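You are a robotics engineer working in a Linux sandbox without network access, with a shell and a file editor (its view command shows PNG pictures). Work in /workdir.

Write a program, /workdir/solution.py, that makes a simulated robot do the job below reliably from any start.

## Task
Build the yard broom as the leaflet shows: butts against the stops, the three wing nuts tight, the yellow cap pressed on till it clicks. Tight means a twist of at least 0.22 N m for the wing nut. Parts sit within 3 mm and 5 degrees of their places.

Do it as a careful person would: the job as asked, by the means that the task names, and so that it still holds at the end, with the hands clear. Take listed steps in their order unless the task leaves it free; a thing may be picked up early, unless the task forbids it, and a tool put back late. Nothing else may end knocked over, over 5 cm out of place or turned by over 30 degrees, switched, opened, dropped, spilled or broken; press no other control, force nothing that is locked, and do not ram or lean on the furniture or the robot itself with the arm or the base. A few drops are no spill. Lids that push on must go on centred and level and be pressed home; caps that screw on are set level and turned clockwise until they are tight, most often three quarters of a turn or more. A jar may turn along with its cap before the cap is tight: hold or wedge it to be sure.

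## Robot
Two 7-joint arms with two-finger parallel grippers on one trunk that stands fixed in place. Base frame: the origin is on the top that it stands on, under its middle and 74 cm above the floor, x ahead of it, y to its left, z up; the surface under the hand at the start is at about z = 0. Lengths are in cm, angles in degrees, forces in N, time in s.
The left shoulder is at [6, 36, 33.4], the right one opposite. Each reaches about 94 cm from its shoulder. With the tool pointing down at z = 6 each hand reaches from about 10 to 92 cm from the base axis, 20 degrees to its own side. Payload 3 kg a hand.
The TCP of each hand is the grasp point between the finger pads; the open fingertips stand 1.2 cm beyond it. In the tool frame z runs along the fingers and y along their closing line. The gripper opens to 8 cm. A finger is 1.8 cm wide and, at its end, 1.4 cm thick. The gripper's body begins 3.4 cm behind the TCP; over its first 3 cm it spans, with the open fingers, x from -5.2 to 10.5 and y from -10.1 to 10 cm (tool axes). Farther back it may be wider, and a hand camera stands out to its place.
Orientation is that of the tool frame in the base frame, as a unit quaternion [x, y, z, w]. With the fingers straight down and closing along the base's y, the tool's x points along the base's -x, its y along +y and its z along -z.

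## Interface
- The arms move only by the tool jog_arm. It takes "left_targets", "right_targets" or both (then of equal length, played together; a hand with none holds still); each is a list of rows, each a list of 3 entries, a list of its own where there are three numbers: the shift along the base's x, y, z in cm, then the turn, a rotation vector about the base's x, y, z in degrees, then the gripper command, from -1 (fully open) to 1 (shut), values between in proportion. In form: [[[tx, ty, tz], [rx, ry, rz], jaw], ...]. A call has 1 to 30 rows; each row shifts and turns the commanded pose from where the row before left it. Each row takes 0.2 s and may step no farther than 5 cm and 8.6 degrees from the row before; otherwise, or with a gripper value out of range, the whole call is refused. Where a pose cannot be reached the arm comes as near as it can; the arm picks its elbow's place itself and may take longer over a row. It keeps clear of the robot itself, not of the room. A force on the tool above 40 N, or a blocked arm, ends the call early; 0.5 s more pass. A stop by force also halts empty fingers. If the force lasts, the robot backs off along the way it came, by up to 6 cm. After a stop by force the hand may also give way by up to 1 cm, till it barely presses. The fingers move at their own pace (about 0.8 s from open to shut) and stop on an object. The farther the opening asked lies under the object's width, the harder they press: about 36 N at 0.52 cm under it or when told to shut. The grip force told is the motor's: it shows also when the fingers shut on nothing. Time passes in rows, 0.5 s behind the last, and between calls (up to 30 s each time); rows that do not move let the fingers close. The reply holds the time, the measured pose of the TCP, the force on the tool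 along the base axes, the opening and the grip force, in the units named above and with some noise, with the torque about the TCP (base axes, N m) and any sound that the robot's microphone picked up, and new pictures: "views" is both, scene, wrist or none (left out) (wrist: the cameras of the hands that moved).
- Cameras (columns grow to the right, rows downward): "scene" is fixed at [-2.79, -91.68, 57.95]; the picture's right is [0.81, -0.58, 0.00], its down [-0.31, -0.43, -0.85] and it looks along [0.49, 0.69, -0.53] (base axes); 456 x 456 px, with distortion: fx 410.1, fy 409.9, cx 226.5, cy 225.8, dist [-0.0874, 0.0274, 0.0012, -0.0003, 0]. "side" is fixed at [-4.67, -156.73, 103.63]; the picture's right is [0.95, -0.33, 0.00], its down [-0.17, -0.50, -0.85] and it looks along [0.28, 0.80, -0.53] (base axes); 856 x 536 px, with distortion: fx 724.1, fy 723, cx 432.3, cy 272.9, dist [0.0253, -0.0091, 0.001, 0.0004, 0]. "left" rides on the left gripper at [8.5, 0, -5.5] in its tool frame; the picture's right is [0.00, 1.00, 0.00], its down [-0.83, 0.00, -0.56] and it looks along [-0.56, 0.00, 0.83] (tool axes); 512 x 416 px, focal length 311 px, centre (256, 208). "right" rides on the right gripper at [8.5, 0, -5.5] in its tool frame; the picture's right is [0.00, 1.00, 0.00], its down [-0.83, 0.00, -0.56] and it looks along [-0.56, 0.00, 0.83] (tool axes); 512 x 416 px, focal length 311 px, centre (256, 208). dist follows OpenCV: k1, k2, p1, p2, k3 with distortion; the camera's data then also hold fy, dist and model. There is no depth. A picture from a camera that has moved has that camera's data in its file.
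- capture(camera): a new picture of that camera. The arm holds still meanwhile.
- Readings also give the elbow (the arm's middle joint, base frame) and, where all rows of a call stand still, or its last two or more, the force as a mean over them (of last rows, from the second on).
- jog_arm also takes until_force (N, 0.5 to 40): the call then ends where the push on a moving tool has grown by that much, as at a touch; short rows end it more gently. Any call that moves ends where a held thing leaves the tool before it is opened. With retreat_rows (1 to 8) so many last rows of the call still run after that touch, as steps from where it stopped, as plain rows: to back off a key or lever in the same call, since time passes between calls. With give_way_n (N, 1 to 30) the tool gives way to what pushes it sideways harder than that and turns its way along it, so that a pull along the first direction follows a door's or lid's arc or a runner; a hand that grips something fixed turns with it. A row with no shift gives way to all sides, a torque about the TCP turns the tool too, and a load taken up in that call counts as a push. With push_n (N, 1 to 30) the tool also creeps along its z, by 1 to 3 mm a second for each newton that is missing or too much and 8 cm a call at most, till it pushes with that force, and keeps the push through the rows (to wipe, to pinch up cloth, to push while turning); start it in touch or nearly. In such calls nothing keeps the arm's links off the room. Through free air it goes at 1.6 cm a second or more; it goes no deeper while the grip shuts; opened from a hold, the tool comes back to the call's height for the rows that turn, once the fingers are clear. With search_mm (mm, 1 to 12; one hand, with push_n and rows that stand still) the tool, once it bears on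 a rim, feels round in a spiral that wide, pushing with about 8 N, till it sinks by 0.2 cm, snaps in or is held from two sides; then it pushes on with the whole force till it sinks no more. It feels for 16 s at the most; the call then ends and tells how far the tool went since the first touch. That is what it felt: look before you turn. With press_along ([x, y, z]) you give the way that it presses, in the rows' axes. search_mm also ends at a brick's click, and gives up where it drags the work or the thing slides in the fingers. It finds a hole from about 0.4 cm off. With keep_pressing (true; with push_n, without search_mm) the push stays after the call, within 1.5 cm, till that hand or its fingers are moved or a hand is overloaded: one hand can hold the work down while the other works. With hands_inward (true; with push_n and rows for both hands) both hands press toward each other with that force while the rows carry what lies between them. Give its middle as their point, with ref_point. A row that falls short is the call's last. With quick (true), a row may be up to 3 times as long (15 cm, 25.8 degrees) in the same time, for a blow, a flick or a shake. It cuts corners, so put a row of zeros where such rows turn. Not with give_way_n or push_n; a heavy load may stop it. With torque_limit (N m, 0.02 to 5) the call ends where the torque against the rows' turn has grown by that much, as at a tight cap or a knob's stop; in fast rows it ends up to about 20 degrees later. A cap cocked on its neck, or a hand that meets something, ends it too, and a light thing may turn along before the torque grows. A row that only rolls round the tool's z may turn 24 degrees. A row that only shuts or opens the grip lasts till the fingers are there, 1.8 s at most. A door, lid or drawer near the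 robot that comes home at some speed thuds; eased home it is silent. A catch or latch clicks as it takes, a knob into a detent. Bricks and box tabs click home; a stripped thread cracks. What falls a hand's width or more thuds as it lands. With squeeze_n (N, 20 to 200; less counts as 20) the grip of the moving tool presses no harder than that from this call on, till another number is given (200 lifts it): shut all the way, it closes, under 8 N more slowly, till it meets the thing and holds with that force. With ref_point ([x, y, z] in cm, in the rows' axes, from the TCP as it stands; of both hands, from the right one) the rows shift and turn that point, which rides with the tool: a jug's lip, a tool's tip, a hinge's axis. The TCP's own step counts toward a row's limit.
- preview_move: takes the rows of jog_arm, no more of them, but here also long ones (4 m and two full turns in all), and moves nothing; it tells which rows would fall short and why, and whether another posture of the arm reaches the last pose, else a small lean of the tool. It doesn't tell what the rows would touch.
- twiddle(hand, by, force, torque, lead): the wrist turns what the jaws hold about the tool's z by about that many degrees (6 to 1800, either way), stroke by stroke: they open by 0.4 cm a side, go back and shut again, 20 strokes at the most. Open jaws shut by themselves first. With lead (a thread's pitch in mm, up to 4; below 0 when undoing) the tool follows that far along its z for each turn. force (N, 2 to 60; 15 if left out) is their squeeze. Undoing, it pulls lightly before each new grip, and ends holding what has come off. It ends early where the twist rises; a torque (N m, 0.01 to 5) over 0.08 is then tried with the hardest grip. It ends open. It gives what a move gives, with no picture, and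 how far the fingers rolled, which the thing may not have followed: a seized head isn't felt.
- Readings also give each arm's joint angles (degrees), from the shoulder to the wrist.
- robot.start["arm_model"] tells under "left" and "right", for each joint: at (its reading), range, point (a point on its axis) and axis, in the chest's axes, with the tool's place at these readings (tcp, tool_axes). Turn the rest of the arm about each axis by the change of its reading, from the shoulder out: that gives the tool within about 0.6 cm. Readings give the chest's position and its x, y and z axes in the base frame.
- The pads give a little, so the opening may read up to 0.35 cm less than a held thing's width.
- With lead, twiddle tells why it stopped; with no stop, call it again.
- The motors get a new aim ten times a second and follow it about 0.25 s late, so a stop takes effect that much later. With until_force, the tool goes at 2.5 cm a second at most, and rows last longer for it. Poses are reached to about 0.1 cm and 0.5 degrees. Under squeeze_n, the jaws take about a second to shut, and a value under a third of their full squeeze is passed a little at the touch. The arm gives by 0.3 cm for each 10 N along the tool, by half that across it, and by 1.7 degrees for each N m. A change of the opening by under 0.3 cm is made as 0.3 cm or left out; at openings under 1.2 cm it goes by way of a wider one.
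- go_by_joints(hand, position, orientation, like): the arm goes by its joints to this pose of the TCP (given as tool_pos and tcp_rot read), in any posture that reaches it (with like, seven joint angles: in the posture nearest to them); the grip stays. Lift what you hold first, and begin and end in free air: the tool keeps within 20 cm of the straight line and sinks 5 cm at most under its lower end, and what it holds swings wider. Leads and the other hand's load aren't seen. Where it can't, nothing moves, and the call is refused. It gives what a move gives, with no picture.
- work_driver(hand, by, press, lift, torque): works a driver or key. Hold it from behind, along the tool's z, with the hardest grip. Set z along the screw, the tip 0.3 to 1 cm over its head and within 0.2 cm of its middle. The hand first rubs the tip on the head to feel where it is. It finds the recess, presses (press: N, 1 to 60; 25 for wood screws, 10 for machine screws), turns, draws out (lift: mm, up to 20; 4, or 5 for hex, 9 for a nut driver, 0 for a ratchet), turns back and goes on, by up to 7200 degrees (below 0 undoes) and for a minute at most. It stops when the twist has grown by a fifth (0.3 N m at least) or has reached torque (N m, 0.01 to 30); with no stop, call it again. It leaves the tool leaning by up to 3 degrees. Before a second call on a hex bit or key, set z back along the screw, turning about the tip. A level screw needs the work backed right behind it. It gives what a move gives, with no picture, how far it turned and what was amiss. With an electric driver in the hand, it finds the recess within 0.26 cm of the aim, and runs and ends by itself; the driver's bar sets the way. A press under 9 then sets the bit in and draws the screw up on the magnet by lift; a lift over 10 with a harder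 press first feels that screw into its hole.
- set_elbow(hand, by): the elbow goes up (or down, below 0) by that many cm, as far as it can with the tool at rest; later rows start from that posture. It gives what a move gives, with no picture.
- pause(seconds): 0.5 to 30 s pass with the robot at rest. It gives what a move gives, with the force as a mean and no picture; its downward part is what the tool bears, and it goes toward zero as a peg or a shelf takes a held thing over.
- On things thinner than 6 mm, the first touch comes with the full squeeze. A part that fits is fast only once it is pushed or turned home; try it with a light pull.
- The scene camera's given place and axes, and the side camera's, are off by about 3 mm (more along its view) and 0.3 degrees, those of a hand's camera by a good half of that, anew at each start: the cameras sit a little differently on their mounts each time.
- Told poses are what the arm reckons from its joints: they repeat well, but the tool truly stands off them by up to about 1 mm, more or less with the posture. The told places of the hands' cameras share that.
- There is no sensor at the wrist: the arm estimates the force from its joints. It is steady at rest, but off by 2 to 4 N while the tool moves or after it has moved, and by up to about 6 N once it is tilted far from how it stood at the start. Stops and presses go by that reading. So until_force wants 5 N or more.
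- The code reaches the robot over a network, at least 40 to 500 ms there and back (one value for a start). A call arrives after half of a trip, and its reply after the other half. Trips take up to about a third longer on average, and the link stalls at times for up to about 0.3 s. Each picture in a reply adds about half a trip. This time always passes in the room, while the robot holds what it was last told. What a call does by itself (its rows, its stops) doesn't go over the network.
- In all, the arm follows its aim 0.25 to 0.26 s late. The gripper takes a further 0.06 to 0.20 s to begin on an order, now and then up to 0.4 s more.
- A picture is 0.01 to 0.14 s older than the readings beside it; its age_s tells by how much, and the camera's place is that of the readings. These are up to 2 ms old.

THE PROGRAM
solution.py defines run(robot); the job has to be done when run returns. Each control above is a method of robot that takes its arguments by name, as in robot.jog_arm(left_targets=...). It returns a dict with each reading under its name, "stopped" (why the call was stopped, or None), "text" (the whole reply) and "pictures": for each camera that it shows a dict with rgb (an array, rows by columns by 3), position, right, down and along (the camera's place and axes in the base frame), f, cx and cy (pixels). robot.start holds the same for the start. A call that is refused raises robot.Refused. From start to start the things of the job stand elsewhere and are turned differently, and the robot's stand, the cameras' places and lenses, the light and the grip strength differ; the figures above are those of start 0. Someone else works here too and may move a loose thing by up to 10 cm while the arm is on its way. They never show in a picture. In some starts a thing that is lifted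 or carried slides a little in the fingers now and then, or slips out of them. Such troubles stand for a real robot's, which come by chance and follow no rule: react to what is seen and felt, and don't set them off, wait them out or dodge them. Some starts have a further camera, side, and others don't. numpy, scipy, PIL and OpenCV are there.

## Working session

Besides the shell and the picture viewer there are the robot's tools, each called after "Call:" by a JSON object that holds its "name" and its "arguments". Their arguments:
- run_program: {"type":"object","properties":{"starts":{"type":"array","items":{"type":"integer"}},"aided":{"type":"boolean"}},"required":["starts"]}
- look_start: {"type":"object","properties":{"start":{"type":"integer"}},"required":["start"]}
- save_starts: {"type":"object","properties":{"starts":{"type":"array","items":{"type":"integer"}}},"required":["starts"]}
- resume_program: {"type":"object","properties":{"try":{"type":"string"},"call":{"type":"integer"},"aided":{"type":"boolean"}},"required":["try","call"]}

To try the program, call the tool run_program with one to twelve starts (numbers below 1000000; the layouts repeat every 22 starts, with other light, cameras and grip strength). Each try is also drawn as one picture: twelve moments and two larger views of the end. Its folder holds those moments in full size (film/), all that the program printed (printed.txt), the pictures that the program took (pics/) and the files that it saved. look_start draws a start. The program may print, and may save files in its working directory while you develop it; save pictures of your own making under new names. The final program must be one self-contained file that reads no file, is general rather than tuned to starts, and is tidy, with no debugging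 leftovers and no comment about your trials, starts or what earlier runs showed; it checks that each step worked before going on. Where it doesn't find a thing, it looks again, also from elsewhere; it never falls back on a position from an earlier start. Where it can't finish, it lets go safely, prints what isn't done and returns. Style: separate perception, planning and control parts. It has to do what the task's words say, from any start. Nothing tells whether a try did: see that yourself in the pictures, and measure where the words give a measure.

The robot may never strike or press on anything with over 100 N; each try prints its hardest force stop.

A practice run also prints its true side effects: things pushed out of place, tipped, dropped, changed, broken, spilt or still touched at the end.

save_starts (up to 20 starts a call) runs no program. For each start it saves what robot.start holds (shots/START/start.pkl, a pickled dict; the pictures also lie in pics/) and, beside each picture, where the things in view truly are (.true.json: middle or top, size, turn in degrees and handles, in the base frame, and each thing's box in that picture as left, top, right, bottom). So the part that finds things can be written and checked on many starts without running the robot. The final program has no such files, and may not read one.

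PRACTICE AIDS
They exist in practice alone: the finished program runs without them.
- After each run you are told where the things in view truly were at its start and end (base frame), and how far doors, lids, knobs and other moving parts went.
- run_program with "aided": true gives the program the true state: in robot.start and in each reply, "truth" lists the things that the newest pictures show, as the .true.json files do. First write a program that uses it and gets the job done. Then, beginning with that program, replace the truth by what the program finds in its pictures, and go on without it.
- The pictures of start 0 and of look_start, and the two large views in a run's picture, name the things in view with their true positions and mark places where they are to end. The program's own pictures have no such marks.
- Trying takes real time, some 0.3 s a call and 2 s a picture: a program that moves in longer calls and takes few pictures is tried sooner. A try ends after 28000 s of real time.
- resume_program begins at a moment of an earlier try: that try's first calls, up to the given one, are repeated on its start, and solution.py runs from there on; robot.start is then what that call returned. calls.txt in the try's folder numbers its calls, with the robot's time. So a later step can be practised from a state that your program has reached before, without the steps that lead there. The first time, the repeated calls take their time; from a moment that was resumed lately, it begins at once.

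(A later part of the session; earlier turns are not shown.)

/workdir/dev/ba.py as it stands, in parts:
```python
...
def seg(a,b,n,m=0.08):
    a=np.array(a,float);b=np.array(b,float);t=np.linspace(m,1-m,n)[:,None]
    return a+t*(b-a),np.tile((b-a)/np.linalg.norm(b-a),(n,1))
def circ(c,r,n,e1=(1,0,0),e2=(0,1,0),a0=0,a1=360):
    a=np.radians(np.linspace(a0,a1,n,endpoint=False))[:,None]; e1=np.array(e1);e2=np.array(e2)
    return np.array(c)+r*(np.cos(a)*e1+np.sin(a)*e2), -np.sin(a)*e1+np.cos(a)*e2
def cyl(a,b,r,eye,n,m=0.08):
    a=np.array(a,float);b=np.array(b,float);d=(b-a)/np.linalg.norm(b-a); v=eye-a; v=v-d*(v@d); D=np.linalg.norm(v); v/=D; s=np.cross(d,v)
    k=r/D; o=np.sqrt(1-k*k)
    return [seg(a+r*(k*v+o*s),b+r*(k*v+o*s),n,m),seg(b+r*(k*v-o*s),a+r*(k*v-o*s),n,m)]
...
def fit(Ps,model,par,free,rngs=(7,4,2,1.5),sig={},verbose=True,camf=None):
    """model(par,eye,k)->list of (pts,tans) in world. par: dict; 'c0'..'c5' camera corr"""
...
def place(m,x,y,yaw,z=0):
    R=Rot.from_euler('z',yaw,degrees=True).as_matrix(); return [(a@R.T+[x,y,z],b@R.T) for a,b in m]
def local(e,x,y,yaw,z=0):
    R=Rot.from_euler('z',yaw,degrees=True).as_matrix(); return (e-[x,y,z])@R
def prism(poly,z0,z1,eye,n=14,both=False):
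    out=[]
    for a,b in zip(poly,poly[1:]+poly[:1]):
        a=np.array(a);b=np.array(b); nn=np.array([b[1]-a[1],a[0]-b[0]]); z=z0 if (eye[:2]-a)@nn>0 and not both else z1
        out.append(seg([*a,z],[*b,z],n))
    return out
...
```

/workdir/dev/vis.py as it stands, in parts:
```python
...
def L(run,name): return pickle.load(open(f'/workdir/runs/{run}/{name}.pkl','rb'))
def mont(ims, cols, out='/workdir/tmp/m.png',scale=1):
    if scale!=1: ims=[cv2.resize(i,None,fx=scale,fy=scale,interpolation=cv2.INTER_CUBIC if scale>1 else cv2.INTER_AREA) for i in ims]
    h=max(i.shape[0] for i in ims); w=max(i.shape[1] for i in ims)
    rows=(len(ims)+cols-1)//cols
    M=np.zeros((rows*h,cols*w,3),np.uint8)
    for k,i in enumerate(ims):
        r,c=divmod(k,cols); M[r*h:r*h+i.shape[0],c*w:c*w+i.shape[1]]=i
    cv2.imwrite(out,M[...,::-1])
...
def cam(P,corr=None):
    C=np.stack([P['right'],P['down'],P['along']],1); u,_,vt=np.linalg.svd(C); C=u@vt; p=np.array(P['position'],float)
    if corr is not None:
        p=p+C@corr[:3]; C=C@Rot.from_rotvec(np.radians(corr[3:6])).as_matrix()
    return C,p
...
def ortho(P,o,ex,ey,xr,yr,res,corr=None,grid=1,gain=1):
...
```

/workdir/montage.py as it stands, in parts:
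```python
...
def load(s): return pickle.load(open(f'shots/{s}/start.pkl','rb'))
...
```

View /workdir/tmp/m.png

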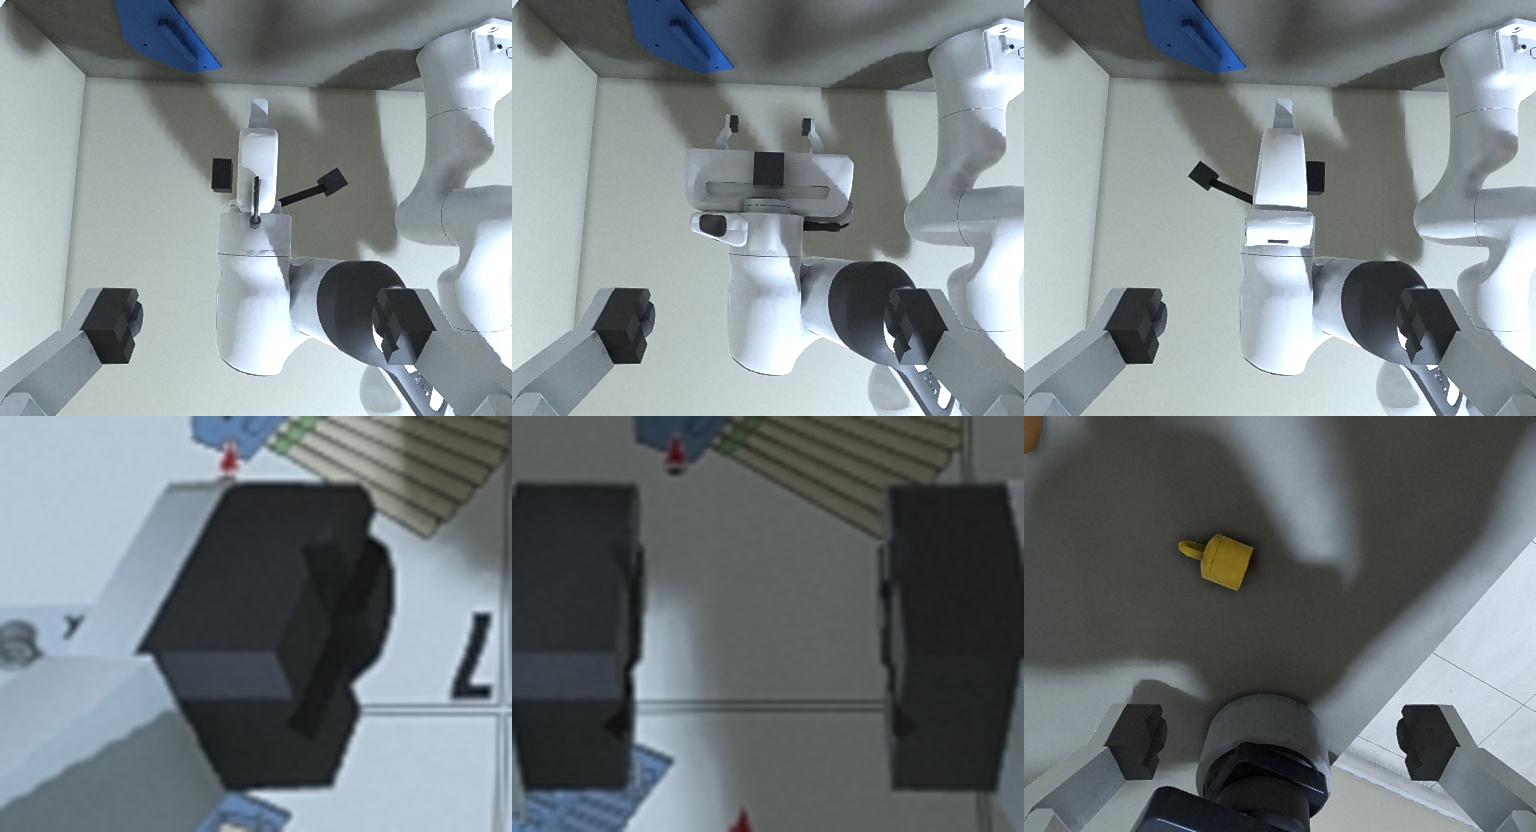

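```bash
cd /workdir/dev; cat > ba3.py <<'E'
from ba import *
import ba
def model(p,eye,k):
    e=local(eye,p['x'],p['y'],p['yaw'])
    poly=[(-p['L'],-p['W']),(p['kx'],-p['W']),(p['L'],-p['ny']),(p['L'],p['ny']),(p['kx'],p['W']),(-p['L'],p['W'])]
    m=prism(poly,0,p['t'],e,both=True)
    for c in((p['sx'],p['sy']),(p['sx'],-p['sy']),(p['hx'],0)):
        m.append(circ([*c,p['sz']],p['tr'],16))
    for s in(1,-1):
        for y in(p['ci'],p['co']): m.append(seg([p['c0x'],s*y,p['ch']],[p['c1x'],s*y,p['ch']],10))
    for r in(p['wi'],p['wo']):
        R=p['R']; m.append(circ([r+R,0,p['wh']],R,30,a0=171,a1=189.6))
    return place(m,p['x'],p['y'],p['yaw'],p['z'])
par0=dict(x=31.6,y=7.3,z=0,yaw=165.3,L=7.4,W=12,kx=.95,ny=2.33,t=0.6,sx=-3.92,sy=10.61,hx=4.2,sz=4.8,tr=.2,ci=1.29,co=1.67,c0x=1.25,c1x=7.17,ch=2,wi=-.38,wo=.15,R=54.6,wh=2.2)
C=[f'c{i}' for i in range(6)]
out={}
for hand,run,N in(('left','004_start0','shell-100 shell-50 shell0 shell50 shellT70 shellT-15 shellT-105 shellT-180 shellF shellG shellH chan groove'),('right','006_start0','rshell0 rshell60 rshell120 rshell165 rshell75 rshell-15')):
  for f in(lambda P:P,toolcam):
    Ps=[f(L(run,n)) for n in N.split()]
    par,d=fit(Ps,model,par0,['x','y','yaw']+C,rngs=(8,5,3,2,1.5),verbose=False)
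    par,d=fit(Ps,model,par,['x','y','z','yaw','t','wh','ch','sx','sy','hx']+C,rngs=(2,1.5))
    out[hand,f is toolcam]=np.array([par[c] for c in C])
pickle.dump(out,open('corr0.pkl','wb'))
E
python3 ba3.py
```

```text
med 0.196 inl 0.90 n 2840 x=31.682 y=7.388 z=0.057 yaw=165.467 t=0.559 wh=2.181 ch=1.934 sx=-3.912 sy=10.608 hx=4.196 c0=0.039 c1=0.061 c2=-0.209 c3=-0.018 c4=0.092 c5=-0.086
med 0.225 inl 0.90 n 2838 x=31.608 y=7.287 z=0.072 yaw=165.273 t=0.575 wh=2.178 ch=1.921 sx=-3.916 sy=10.626 hx=4.198 c0=0.043 c1=0.044 c2=-0.238 c3=-0.082 c4=0.068 c5=0.108
med 0.168 inl 0.93 n 1403 x=31.639 y=7.279 z=-0.004 yaw=165.576 t=0.555 wh=2.186 ch=1.853 sx=-3.913 sy=10.613 hx=4.192 c0=-0.077 c1=0.107 c2=-0.281 c3=-0.174 c4=-0.056 c5=-0.131
med 0.180 inl 0.91 n 1403 x=31.620 y=7.319 z=0.078 yaw=165.755 t=0.522 wh=2.175 ch=1.847 sx=-3.906 sy=10.597 hx=4.193 c0=-0.104 c1=0.174 c2=-0.282 c3=-0.056 c4=0.010 c5=-0.295
```

```bash
cd /workdir/dev; cat > ba4.py <<'E'
from ba import *
import ba
corr=pickle.load(open('corr0.pkl','rb'))
def intool(P):
    Q=dict(P); Q['position']=np.array([8.5,0,-5.5]); Q['right'],Q['down'],Q['along']=NM.T; return Q
def measure(img,uv,nrm,rng,pol,m=ba.measure):
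    s=np.arange(-rng-2,rng+2.01,0.5); tan=nrm[:,::-1]*[1,-1]
    uv2=uv.copy(); off,ok=m(img,uv,nrm,rng,pol); return off,np.ones(len(off),bool)
ba.measure=measure
def bp(u,v,x=None,z=None):
    P=intool(L('006_start0','fl8')); C,p=cam(P,corr['left',False]); d=C@[(u-256)/311,(v-208)/311,1]
    t=(x-p[0])/d[0] if x is not None else (z-p[2])/d[2]; return p+t*d
crop=lambda a,b:(40+(a+.5)/4-.5,275+(b-416+.5)/4-.5)
for n,a,b,x in(('tipouter',235,485,.85),('tipinner',365,485,.85),('corner',138,650,.9),('backtop',155,655,.85),('backbot',225,785,-.85),('botinner',332,785,-.85),('innerlow',360,712,-.85)):
    print(n,bp(*crop(a,b),x=x))
def model(p,eye,k):
    w=Ps[k]['width']/2; m=[]
    for s in(1,-1):
        m.append(seg([p['x1'],s*(w+.25),p['z1']],[p['x1'],s*(w+.95),p['z1']],8))
        m.append(seg([p['x1'],s*(w+p['y2a']),p['z1']],[.9,s*(w+p['y2b']),-.75],14,.12))
        m.append(seg([.7,s*(w+p['y3a']),p['z3']],[-.8,s*(w+p['y3b']),p['z3']],10,.15))
        m.append(seg([p['x4'],s*(w+.3),p['z3']],[p['x4'],s*(w+1.0),p['z3']],8))
        m.append(seg([p['x4'],s*(w+p['y5']),p['z3']+.05],[p['x4'],s*(w+p['y5']),p['z3']+.55],6))
    return m
par=dict(x1=.85,z1=1.1,y2a=1.1,y2b=1.2,y3a=1.1,y3b=1.1,z3=-.7,x4=-.85,y5=0.05)
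Ps=[intool(L('006_start0',f'fl{w}')) for w in(8,6,4,2)]
print([P['width'] for P in Ps])
free=list(par); par.update({f'c{i}':v for i,v in enumerate(corr['left',False])})
par,d=fit(Ps,model,par,free,rngs=(8,5,3,2,1.5))
mont([d(0,4,(40,275,168,379)),d(0,4,(344,275,472,379)),d(3,4,(160,275,350,379))],3)
print(corr['left',False]); print(corr['right',False])
def tcp_px(c):
    P=intool(L('006_start0','fl8')); C,p=cam(P,np.array(c)); return (np.zeros(3)-p)@C
for h,N in(('left',['fl8']),('left',['fl4']),('right',['fr8']),('right',['fr4'])):
    Ps=[intool(L('006_start0',n)) for n in N]
    p2=dict(par,**{f'c{i}':0 for i in range(6)})
    p2,d=fit(Ps,model,p2,['c0','c1','c2','c5'],rngs=(8,5,3,2,1.5),sig=dict(c5=0.3))
    print(h,'TCP in cam: fingers',tcp_px([p2[f'c{i}'] for i in range(6)]),'BA',tcp_px(corr[h,False]),tcp_px(corr[h,True]))
E
python3 ba4.py
```

```text
tipouter [ 0.85  -4.915  0.92 ]
tipinner [ 0.85  -3.89   0.922]
corner [ 0.9   -4.945 -0.567]
backtop [ 0.85  -4.841 -0.572]
backbot [-0.85  -4.856 -0.551]
botinner [-0.85  -4.036 -0.55 ]
innerlow [-0.85  -4.021  0.049]
[8.0, 6.0, 4.0, 2.0]
med 0.371 inl 0.68 n 377 x1=0.967 z1=0.843 y2a=0.901 y2b=0.957 y3a=0.792 y3b=1.013 z3=-0.542 x4=-0.945 y5=0.023
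[ 0.039  0.061 -0.209 -0.018  0.092 -0.086]
[-0.077  0.107 -0.281 -0.174 -0.056 -0.131]
med 0.244 inl 0.70 n 96 c0=0.065 c1=0.057 c2=-0.229 c5=-0.153
left TCP in cam: fingers [-0.076  3.881  9.556] BA [-0.06   3.874  9.537] [-0.047  3.882  9.57 ]
med 0.191 inl 0.82 n 96 c0=0.069 c1=0.057 c2=-0.229 c5=-0.119
left TCP in cam: fingers [-0.078  3.881  9.555] BA [-0.06   3.874  9.537] [-0.047  3.882  9.57 ]
med 0.444 inl 0.66 n 96 c0=0.088 c1=0.074 c2=-0.194 c5=1.376
right TCP in cam: fingers [0.004 3.866 9.521] BA [0.078 3.803 9.619] [0.083 3.756 9.613]
med 0.177 inl 0.79 n 96 c0=-0.049 c1=0.156 c2=-0.297 c5=-0.107
right TCP in cam: fingers [0.042 3.783 9.624] BA [0.078 3.803 9.619] [0.083 3.756 9.613]
```

View /workdir/tmp/m.png

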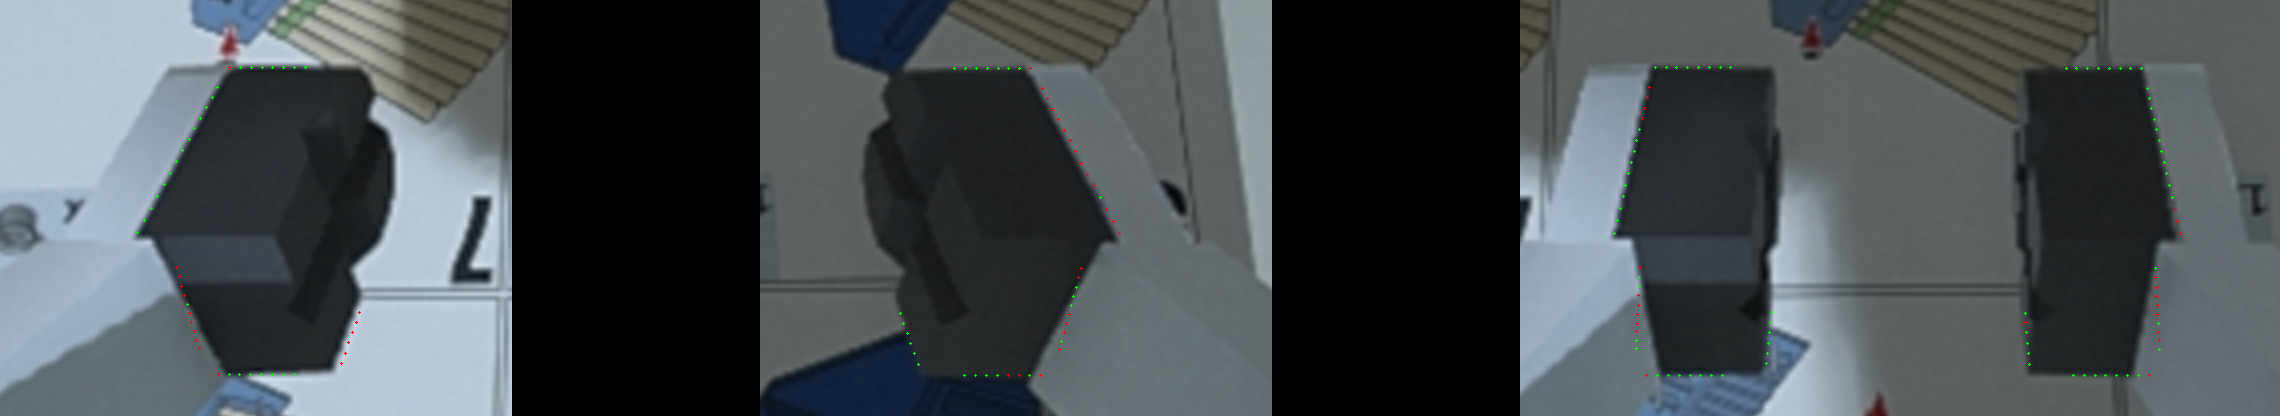

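```bash
cd /workdir/dev; python3 - <<'E'
s=open('ba4.py').read()
a=s.index('def model'); b=s.index('Ps=[intool')
s=s[:a]+'''def model(p,eye,k):
    w=Ps[k]['width']/2; m=[]
    for s in(1,-1):
        m.append(seg([.85,s*(w+.1),p['z1']],[.85,s*(w+.8),p['z1']],8))
        m.append(seg([p['x2'],s*(w+p['y2a']),.92],[p['x2'],s*(w+p['y2b']),-.56],14,.12))
        m.append(seg([.7,s*(w+p['y3a']),-.56],[-.8,s*(w+p['y3b']),-.56],10,.15))
        m.append(seg([-.85,s*(w+.15),p['z3']],[-.85,s*(w+.75),p['z3']],8))
        m.append(seg([-.85,s*(w+p['y5']),-.5],[-.85,s*(w+p['y5']),-.05],6))
    return m
par=dict(x2=.87,z1=.92,y2a=.91,y2b=.94,y3a=.84,y3b=.85,z3=-.55,y5=0.03)
'''+s[b:]
s=s.replace("par,d=fit(Ps,model,par,free,rngs=(8,5,3,2,1.5))","par,d=fit(Ps,model,par,free+['c0','c5'],rngs=(3,2,1.5))").replace("sig=dict(c5=0.3)","sig=dict(c5=0.03)")
open('ba4.py','w').write(s)
E
python3 ba4.py | tail -12
```

```text
[8.0, 6.0, 4.0, 2.0]
med 0.096 inl 0.96 n 378 x2=0.896 z1=0.942 y2a=0.936 y2b=0.942 y3a=0.842 y3b=0.841 z3=-0.592 y5=0.006 c0=0.046 c5=-0.186
[ 0.039  0.061 -0.209 -0.018  0.092 -0.086]
[-0.077  0.107 -0.281 -0.174 -0.056 -0.131]
med 0.196 inl 0.96 n 96 c0=0.063 c1=0.064 c2=-0.198 c5=-0.184
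left TCP in cam: fingers [-0.075  3.875  9.525] BA [-0.06   3.874  9.537] [-0.047  3.882  9.57 ]
med 0.055 inl 0.99 n 96 c0=0.068 c1=0.062 c2=-0.219 c5=-0.118
left TCP in cam: fingers [-0.076  3.877  9.546] BA [-0.06   3.874  9.537] [-0.047  3.882  9.57 ]
med 0.179 inl 0.99 n 96 c0=-0.064 c1=0.155 c2=-0.275 c5=-0.178
right TCP in cam: fingers [0.053 3.784 9.602] BA [0.078 3.803 9.619] [0.083 3.756 9.613]
med 0.101 inl 0.97 n 96 c0=-0.051 c1=0.160 c2=-0.291 c5=-0.121
right TCP in cam: fingers [0.043 3.779 9.618] BA [0.078 3.803 9.619] [0.083 3.756 9.613]
```

View /workdir/tmp/m.png

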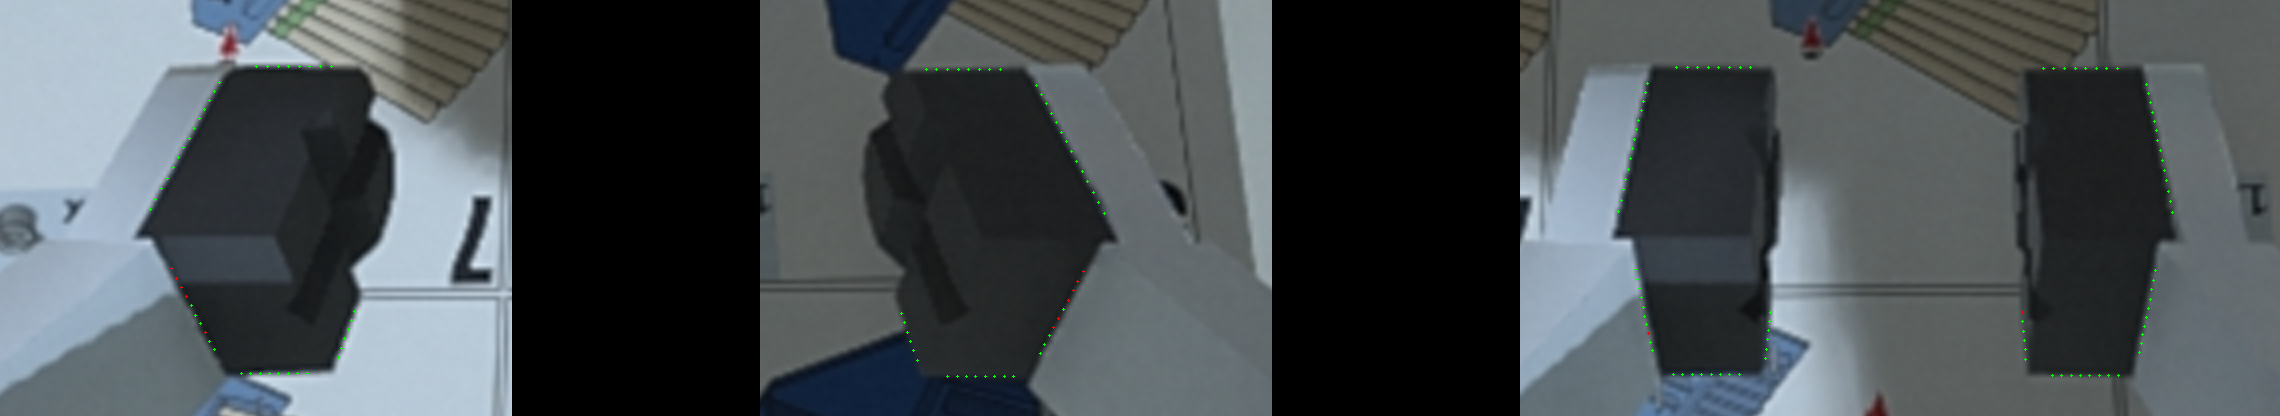

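```bash
cd /workdir
cd dev; cat > ba5.py <<'E'
from ba import *
corr=pickle.load(open('corr0.pkl','rb'))
CR={f'c{i}':v for i,v in enumerate(corr['right',False])}; CL={f'c{i}':v for i,v in enumerate(corr['left',False])}
G=lambda N,r='004_start0':[L(r,n) for n in N.split()]
Ps=G('handle handle1 handle2 grip sv1')
def model(p,eye,k):
    e=local(eye,p['x'],p['y'],p['yaw'],p['z'])
    m=cyl([0,0,0],[p['s'],0,0],p['r'],e,30)+cyl([p['s'],0,0],[p['l'],0,0],p['r2'],e,20)
    m.append(circ([p['hx'],0,p['r']],p['hr'],16))
    m.append(circ([0,0,0],p['r'],8,(0,1,0),(0,0,1),50,140)); m.append(circ([p['l'],0,0],p['r2'],8,(0,1,0),(0,0,1),50,140)); m.append(circ([p['s'],0,0],p['r'],8,(0,1,0),(0,0,1),50,140))
    return place(m,p['x'],p['y'],p['yaw'],p['z'])
par=dict(x=22,y=-13.5,z=1.2,yaw=0,s=20.5,l=33,r=1.2,r2=1,hx=3,hr=.35); free=list(par); par.update(CR)
par,d1=fit(Ps,model,par,free,rngs=(6,4,2,1.5))
Ps=G('grip sv0 sv1')
def model(p,eye,k):
    e=local(eye,p['x'],p['y'],0)
    return place(cyl([0,0,0],[0,0,11],p['r'],e,20)+[circ([0,0,p['h']],p['r'],24),circ([0,0,p['h']],p['ri'],24)],p['x'],p['y'],0)
par=dict(x=45.6,y=-19.1,r=1.45,h=11,ri=1.02); free=list(par); par.update(CR)
par,d2=fit(Ps,model,par,free,rngs=(6,4,2,1.5))
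ims=[d1(0,1),d2(0,2,(140,60,380,268))]
# ribs
Ps=G('shell-100 shell-50 shell0 shell50 shellT70 shellT-15 shellT-105 shellT-180 shellF shellG shellH chan groove')
def model(p,eye,k):
    m=[]
    for i in range(-4,5):
        a=np.radians(i*p['da']); u=np.array([-np.cos(a),np.sin(a),0]); v=np.array([np.sin(a),np.cos(a),0]); c=np.array([p['cx'],0,p['rh']])
        for s in(1,-1): m.append(seg(c+u*(p['cx']+.6)+s*v*p['w0'],c+u*(p['cx']+6.6)+s*v*p['w1'],8))
    return place(m,31.682,7.388,165.467,0.057)
par=dict(cx=51.5,da=2.4,rh=1.9,w0=.06,w1=.08); free=list(par); par.update(CL)
par,d3=fit(Ps,model,par,free,rngs=(4,2,1.5),sig=dict(cx=10))
ims+=[d3(8,2,(60,20,316,228)),d3(12,2,(100,60,356,268))]
c=corr['right',False]
b=ortho(L('004_start0','bundles'),[36.2,-40.4,1.2],[0,-1,0],[1,0,0],(-19,19),(-3,3),0.0247,c,grid=1)
cp=[ortho(L('006_start0',n),[6.2,-13,1.4],[1,0,0],[0,1,0],(-3,5),(-3.5,3),0.0157,c,grid=.5,gain=1.4) for n in('cap1','cap2')]
mont(ims+cp,3); M=cv2.imread('/workdir/tmp/m.png'); W=min(M.shape[1],b.shape[1]); cv2.imwrite('/workdir/tmp/m.png',np.vstack([M[:,:W],b[:,:W,::-1]]))
E
python3 ba5.py
```

```text
med 0.290 inl 0.86 n 568 x=22.026 y=-13.527 z=1.017 yaw=0.195 s=20.047 l=33.001 r=1.213 r2=1.026 hx=3.121 hr=0.343
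med 0.288 inl 0.76 n 268 x=45.532 y=-19.102 r=1.501 h=11.067 ri=1.014
med 0.530 inl 0.65 n 1783 cx=52.876 da=2.362 rh=1.910 w0=0.001 w1=0.000
```

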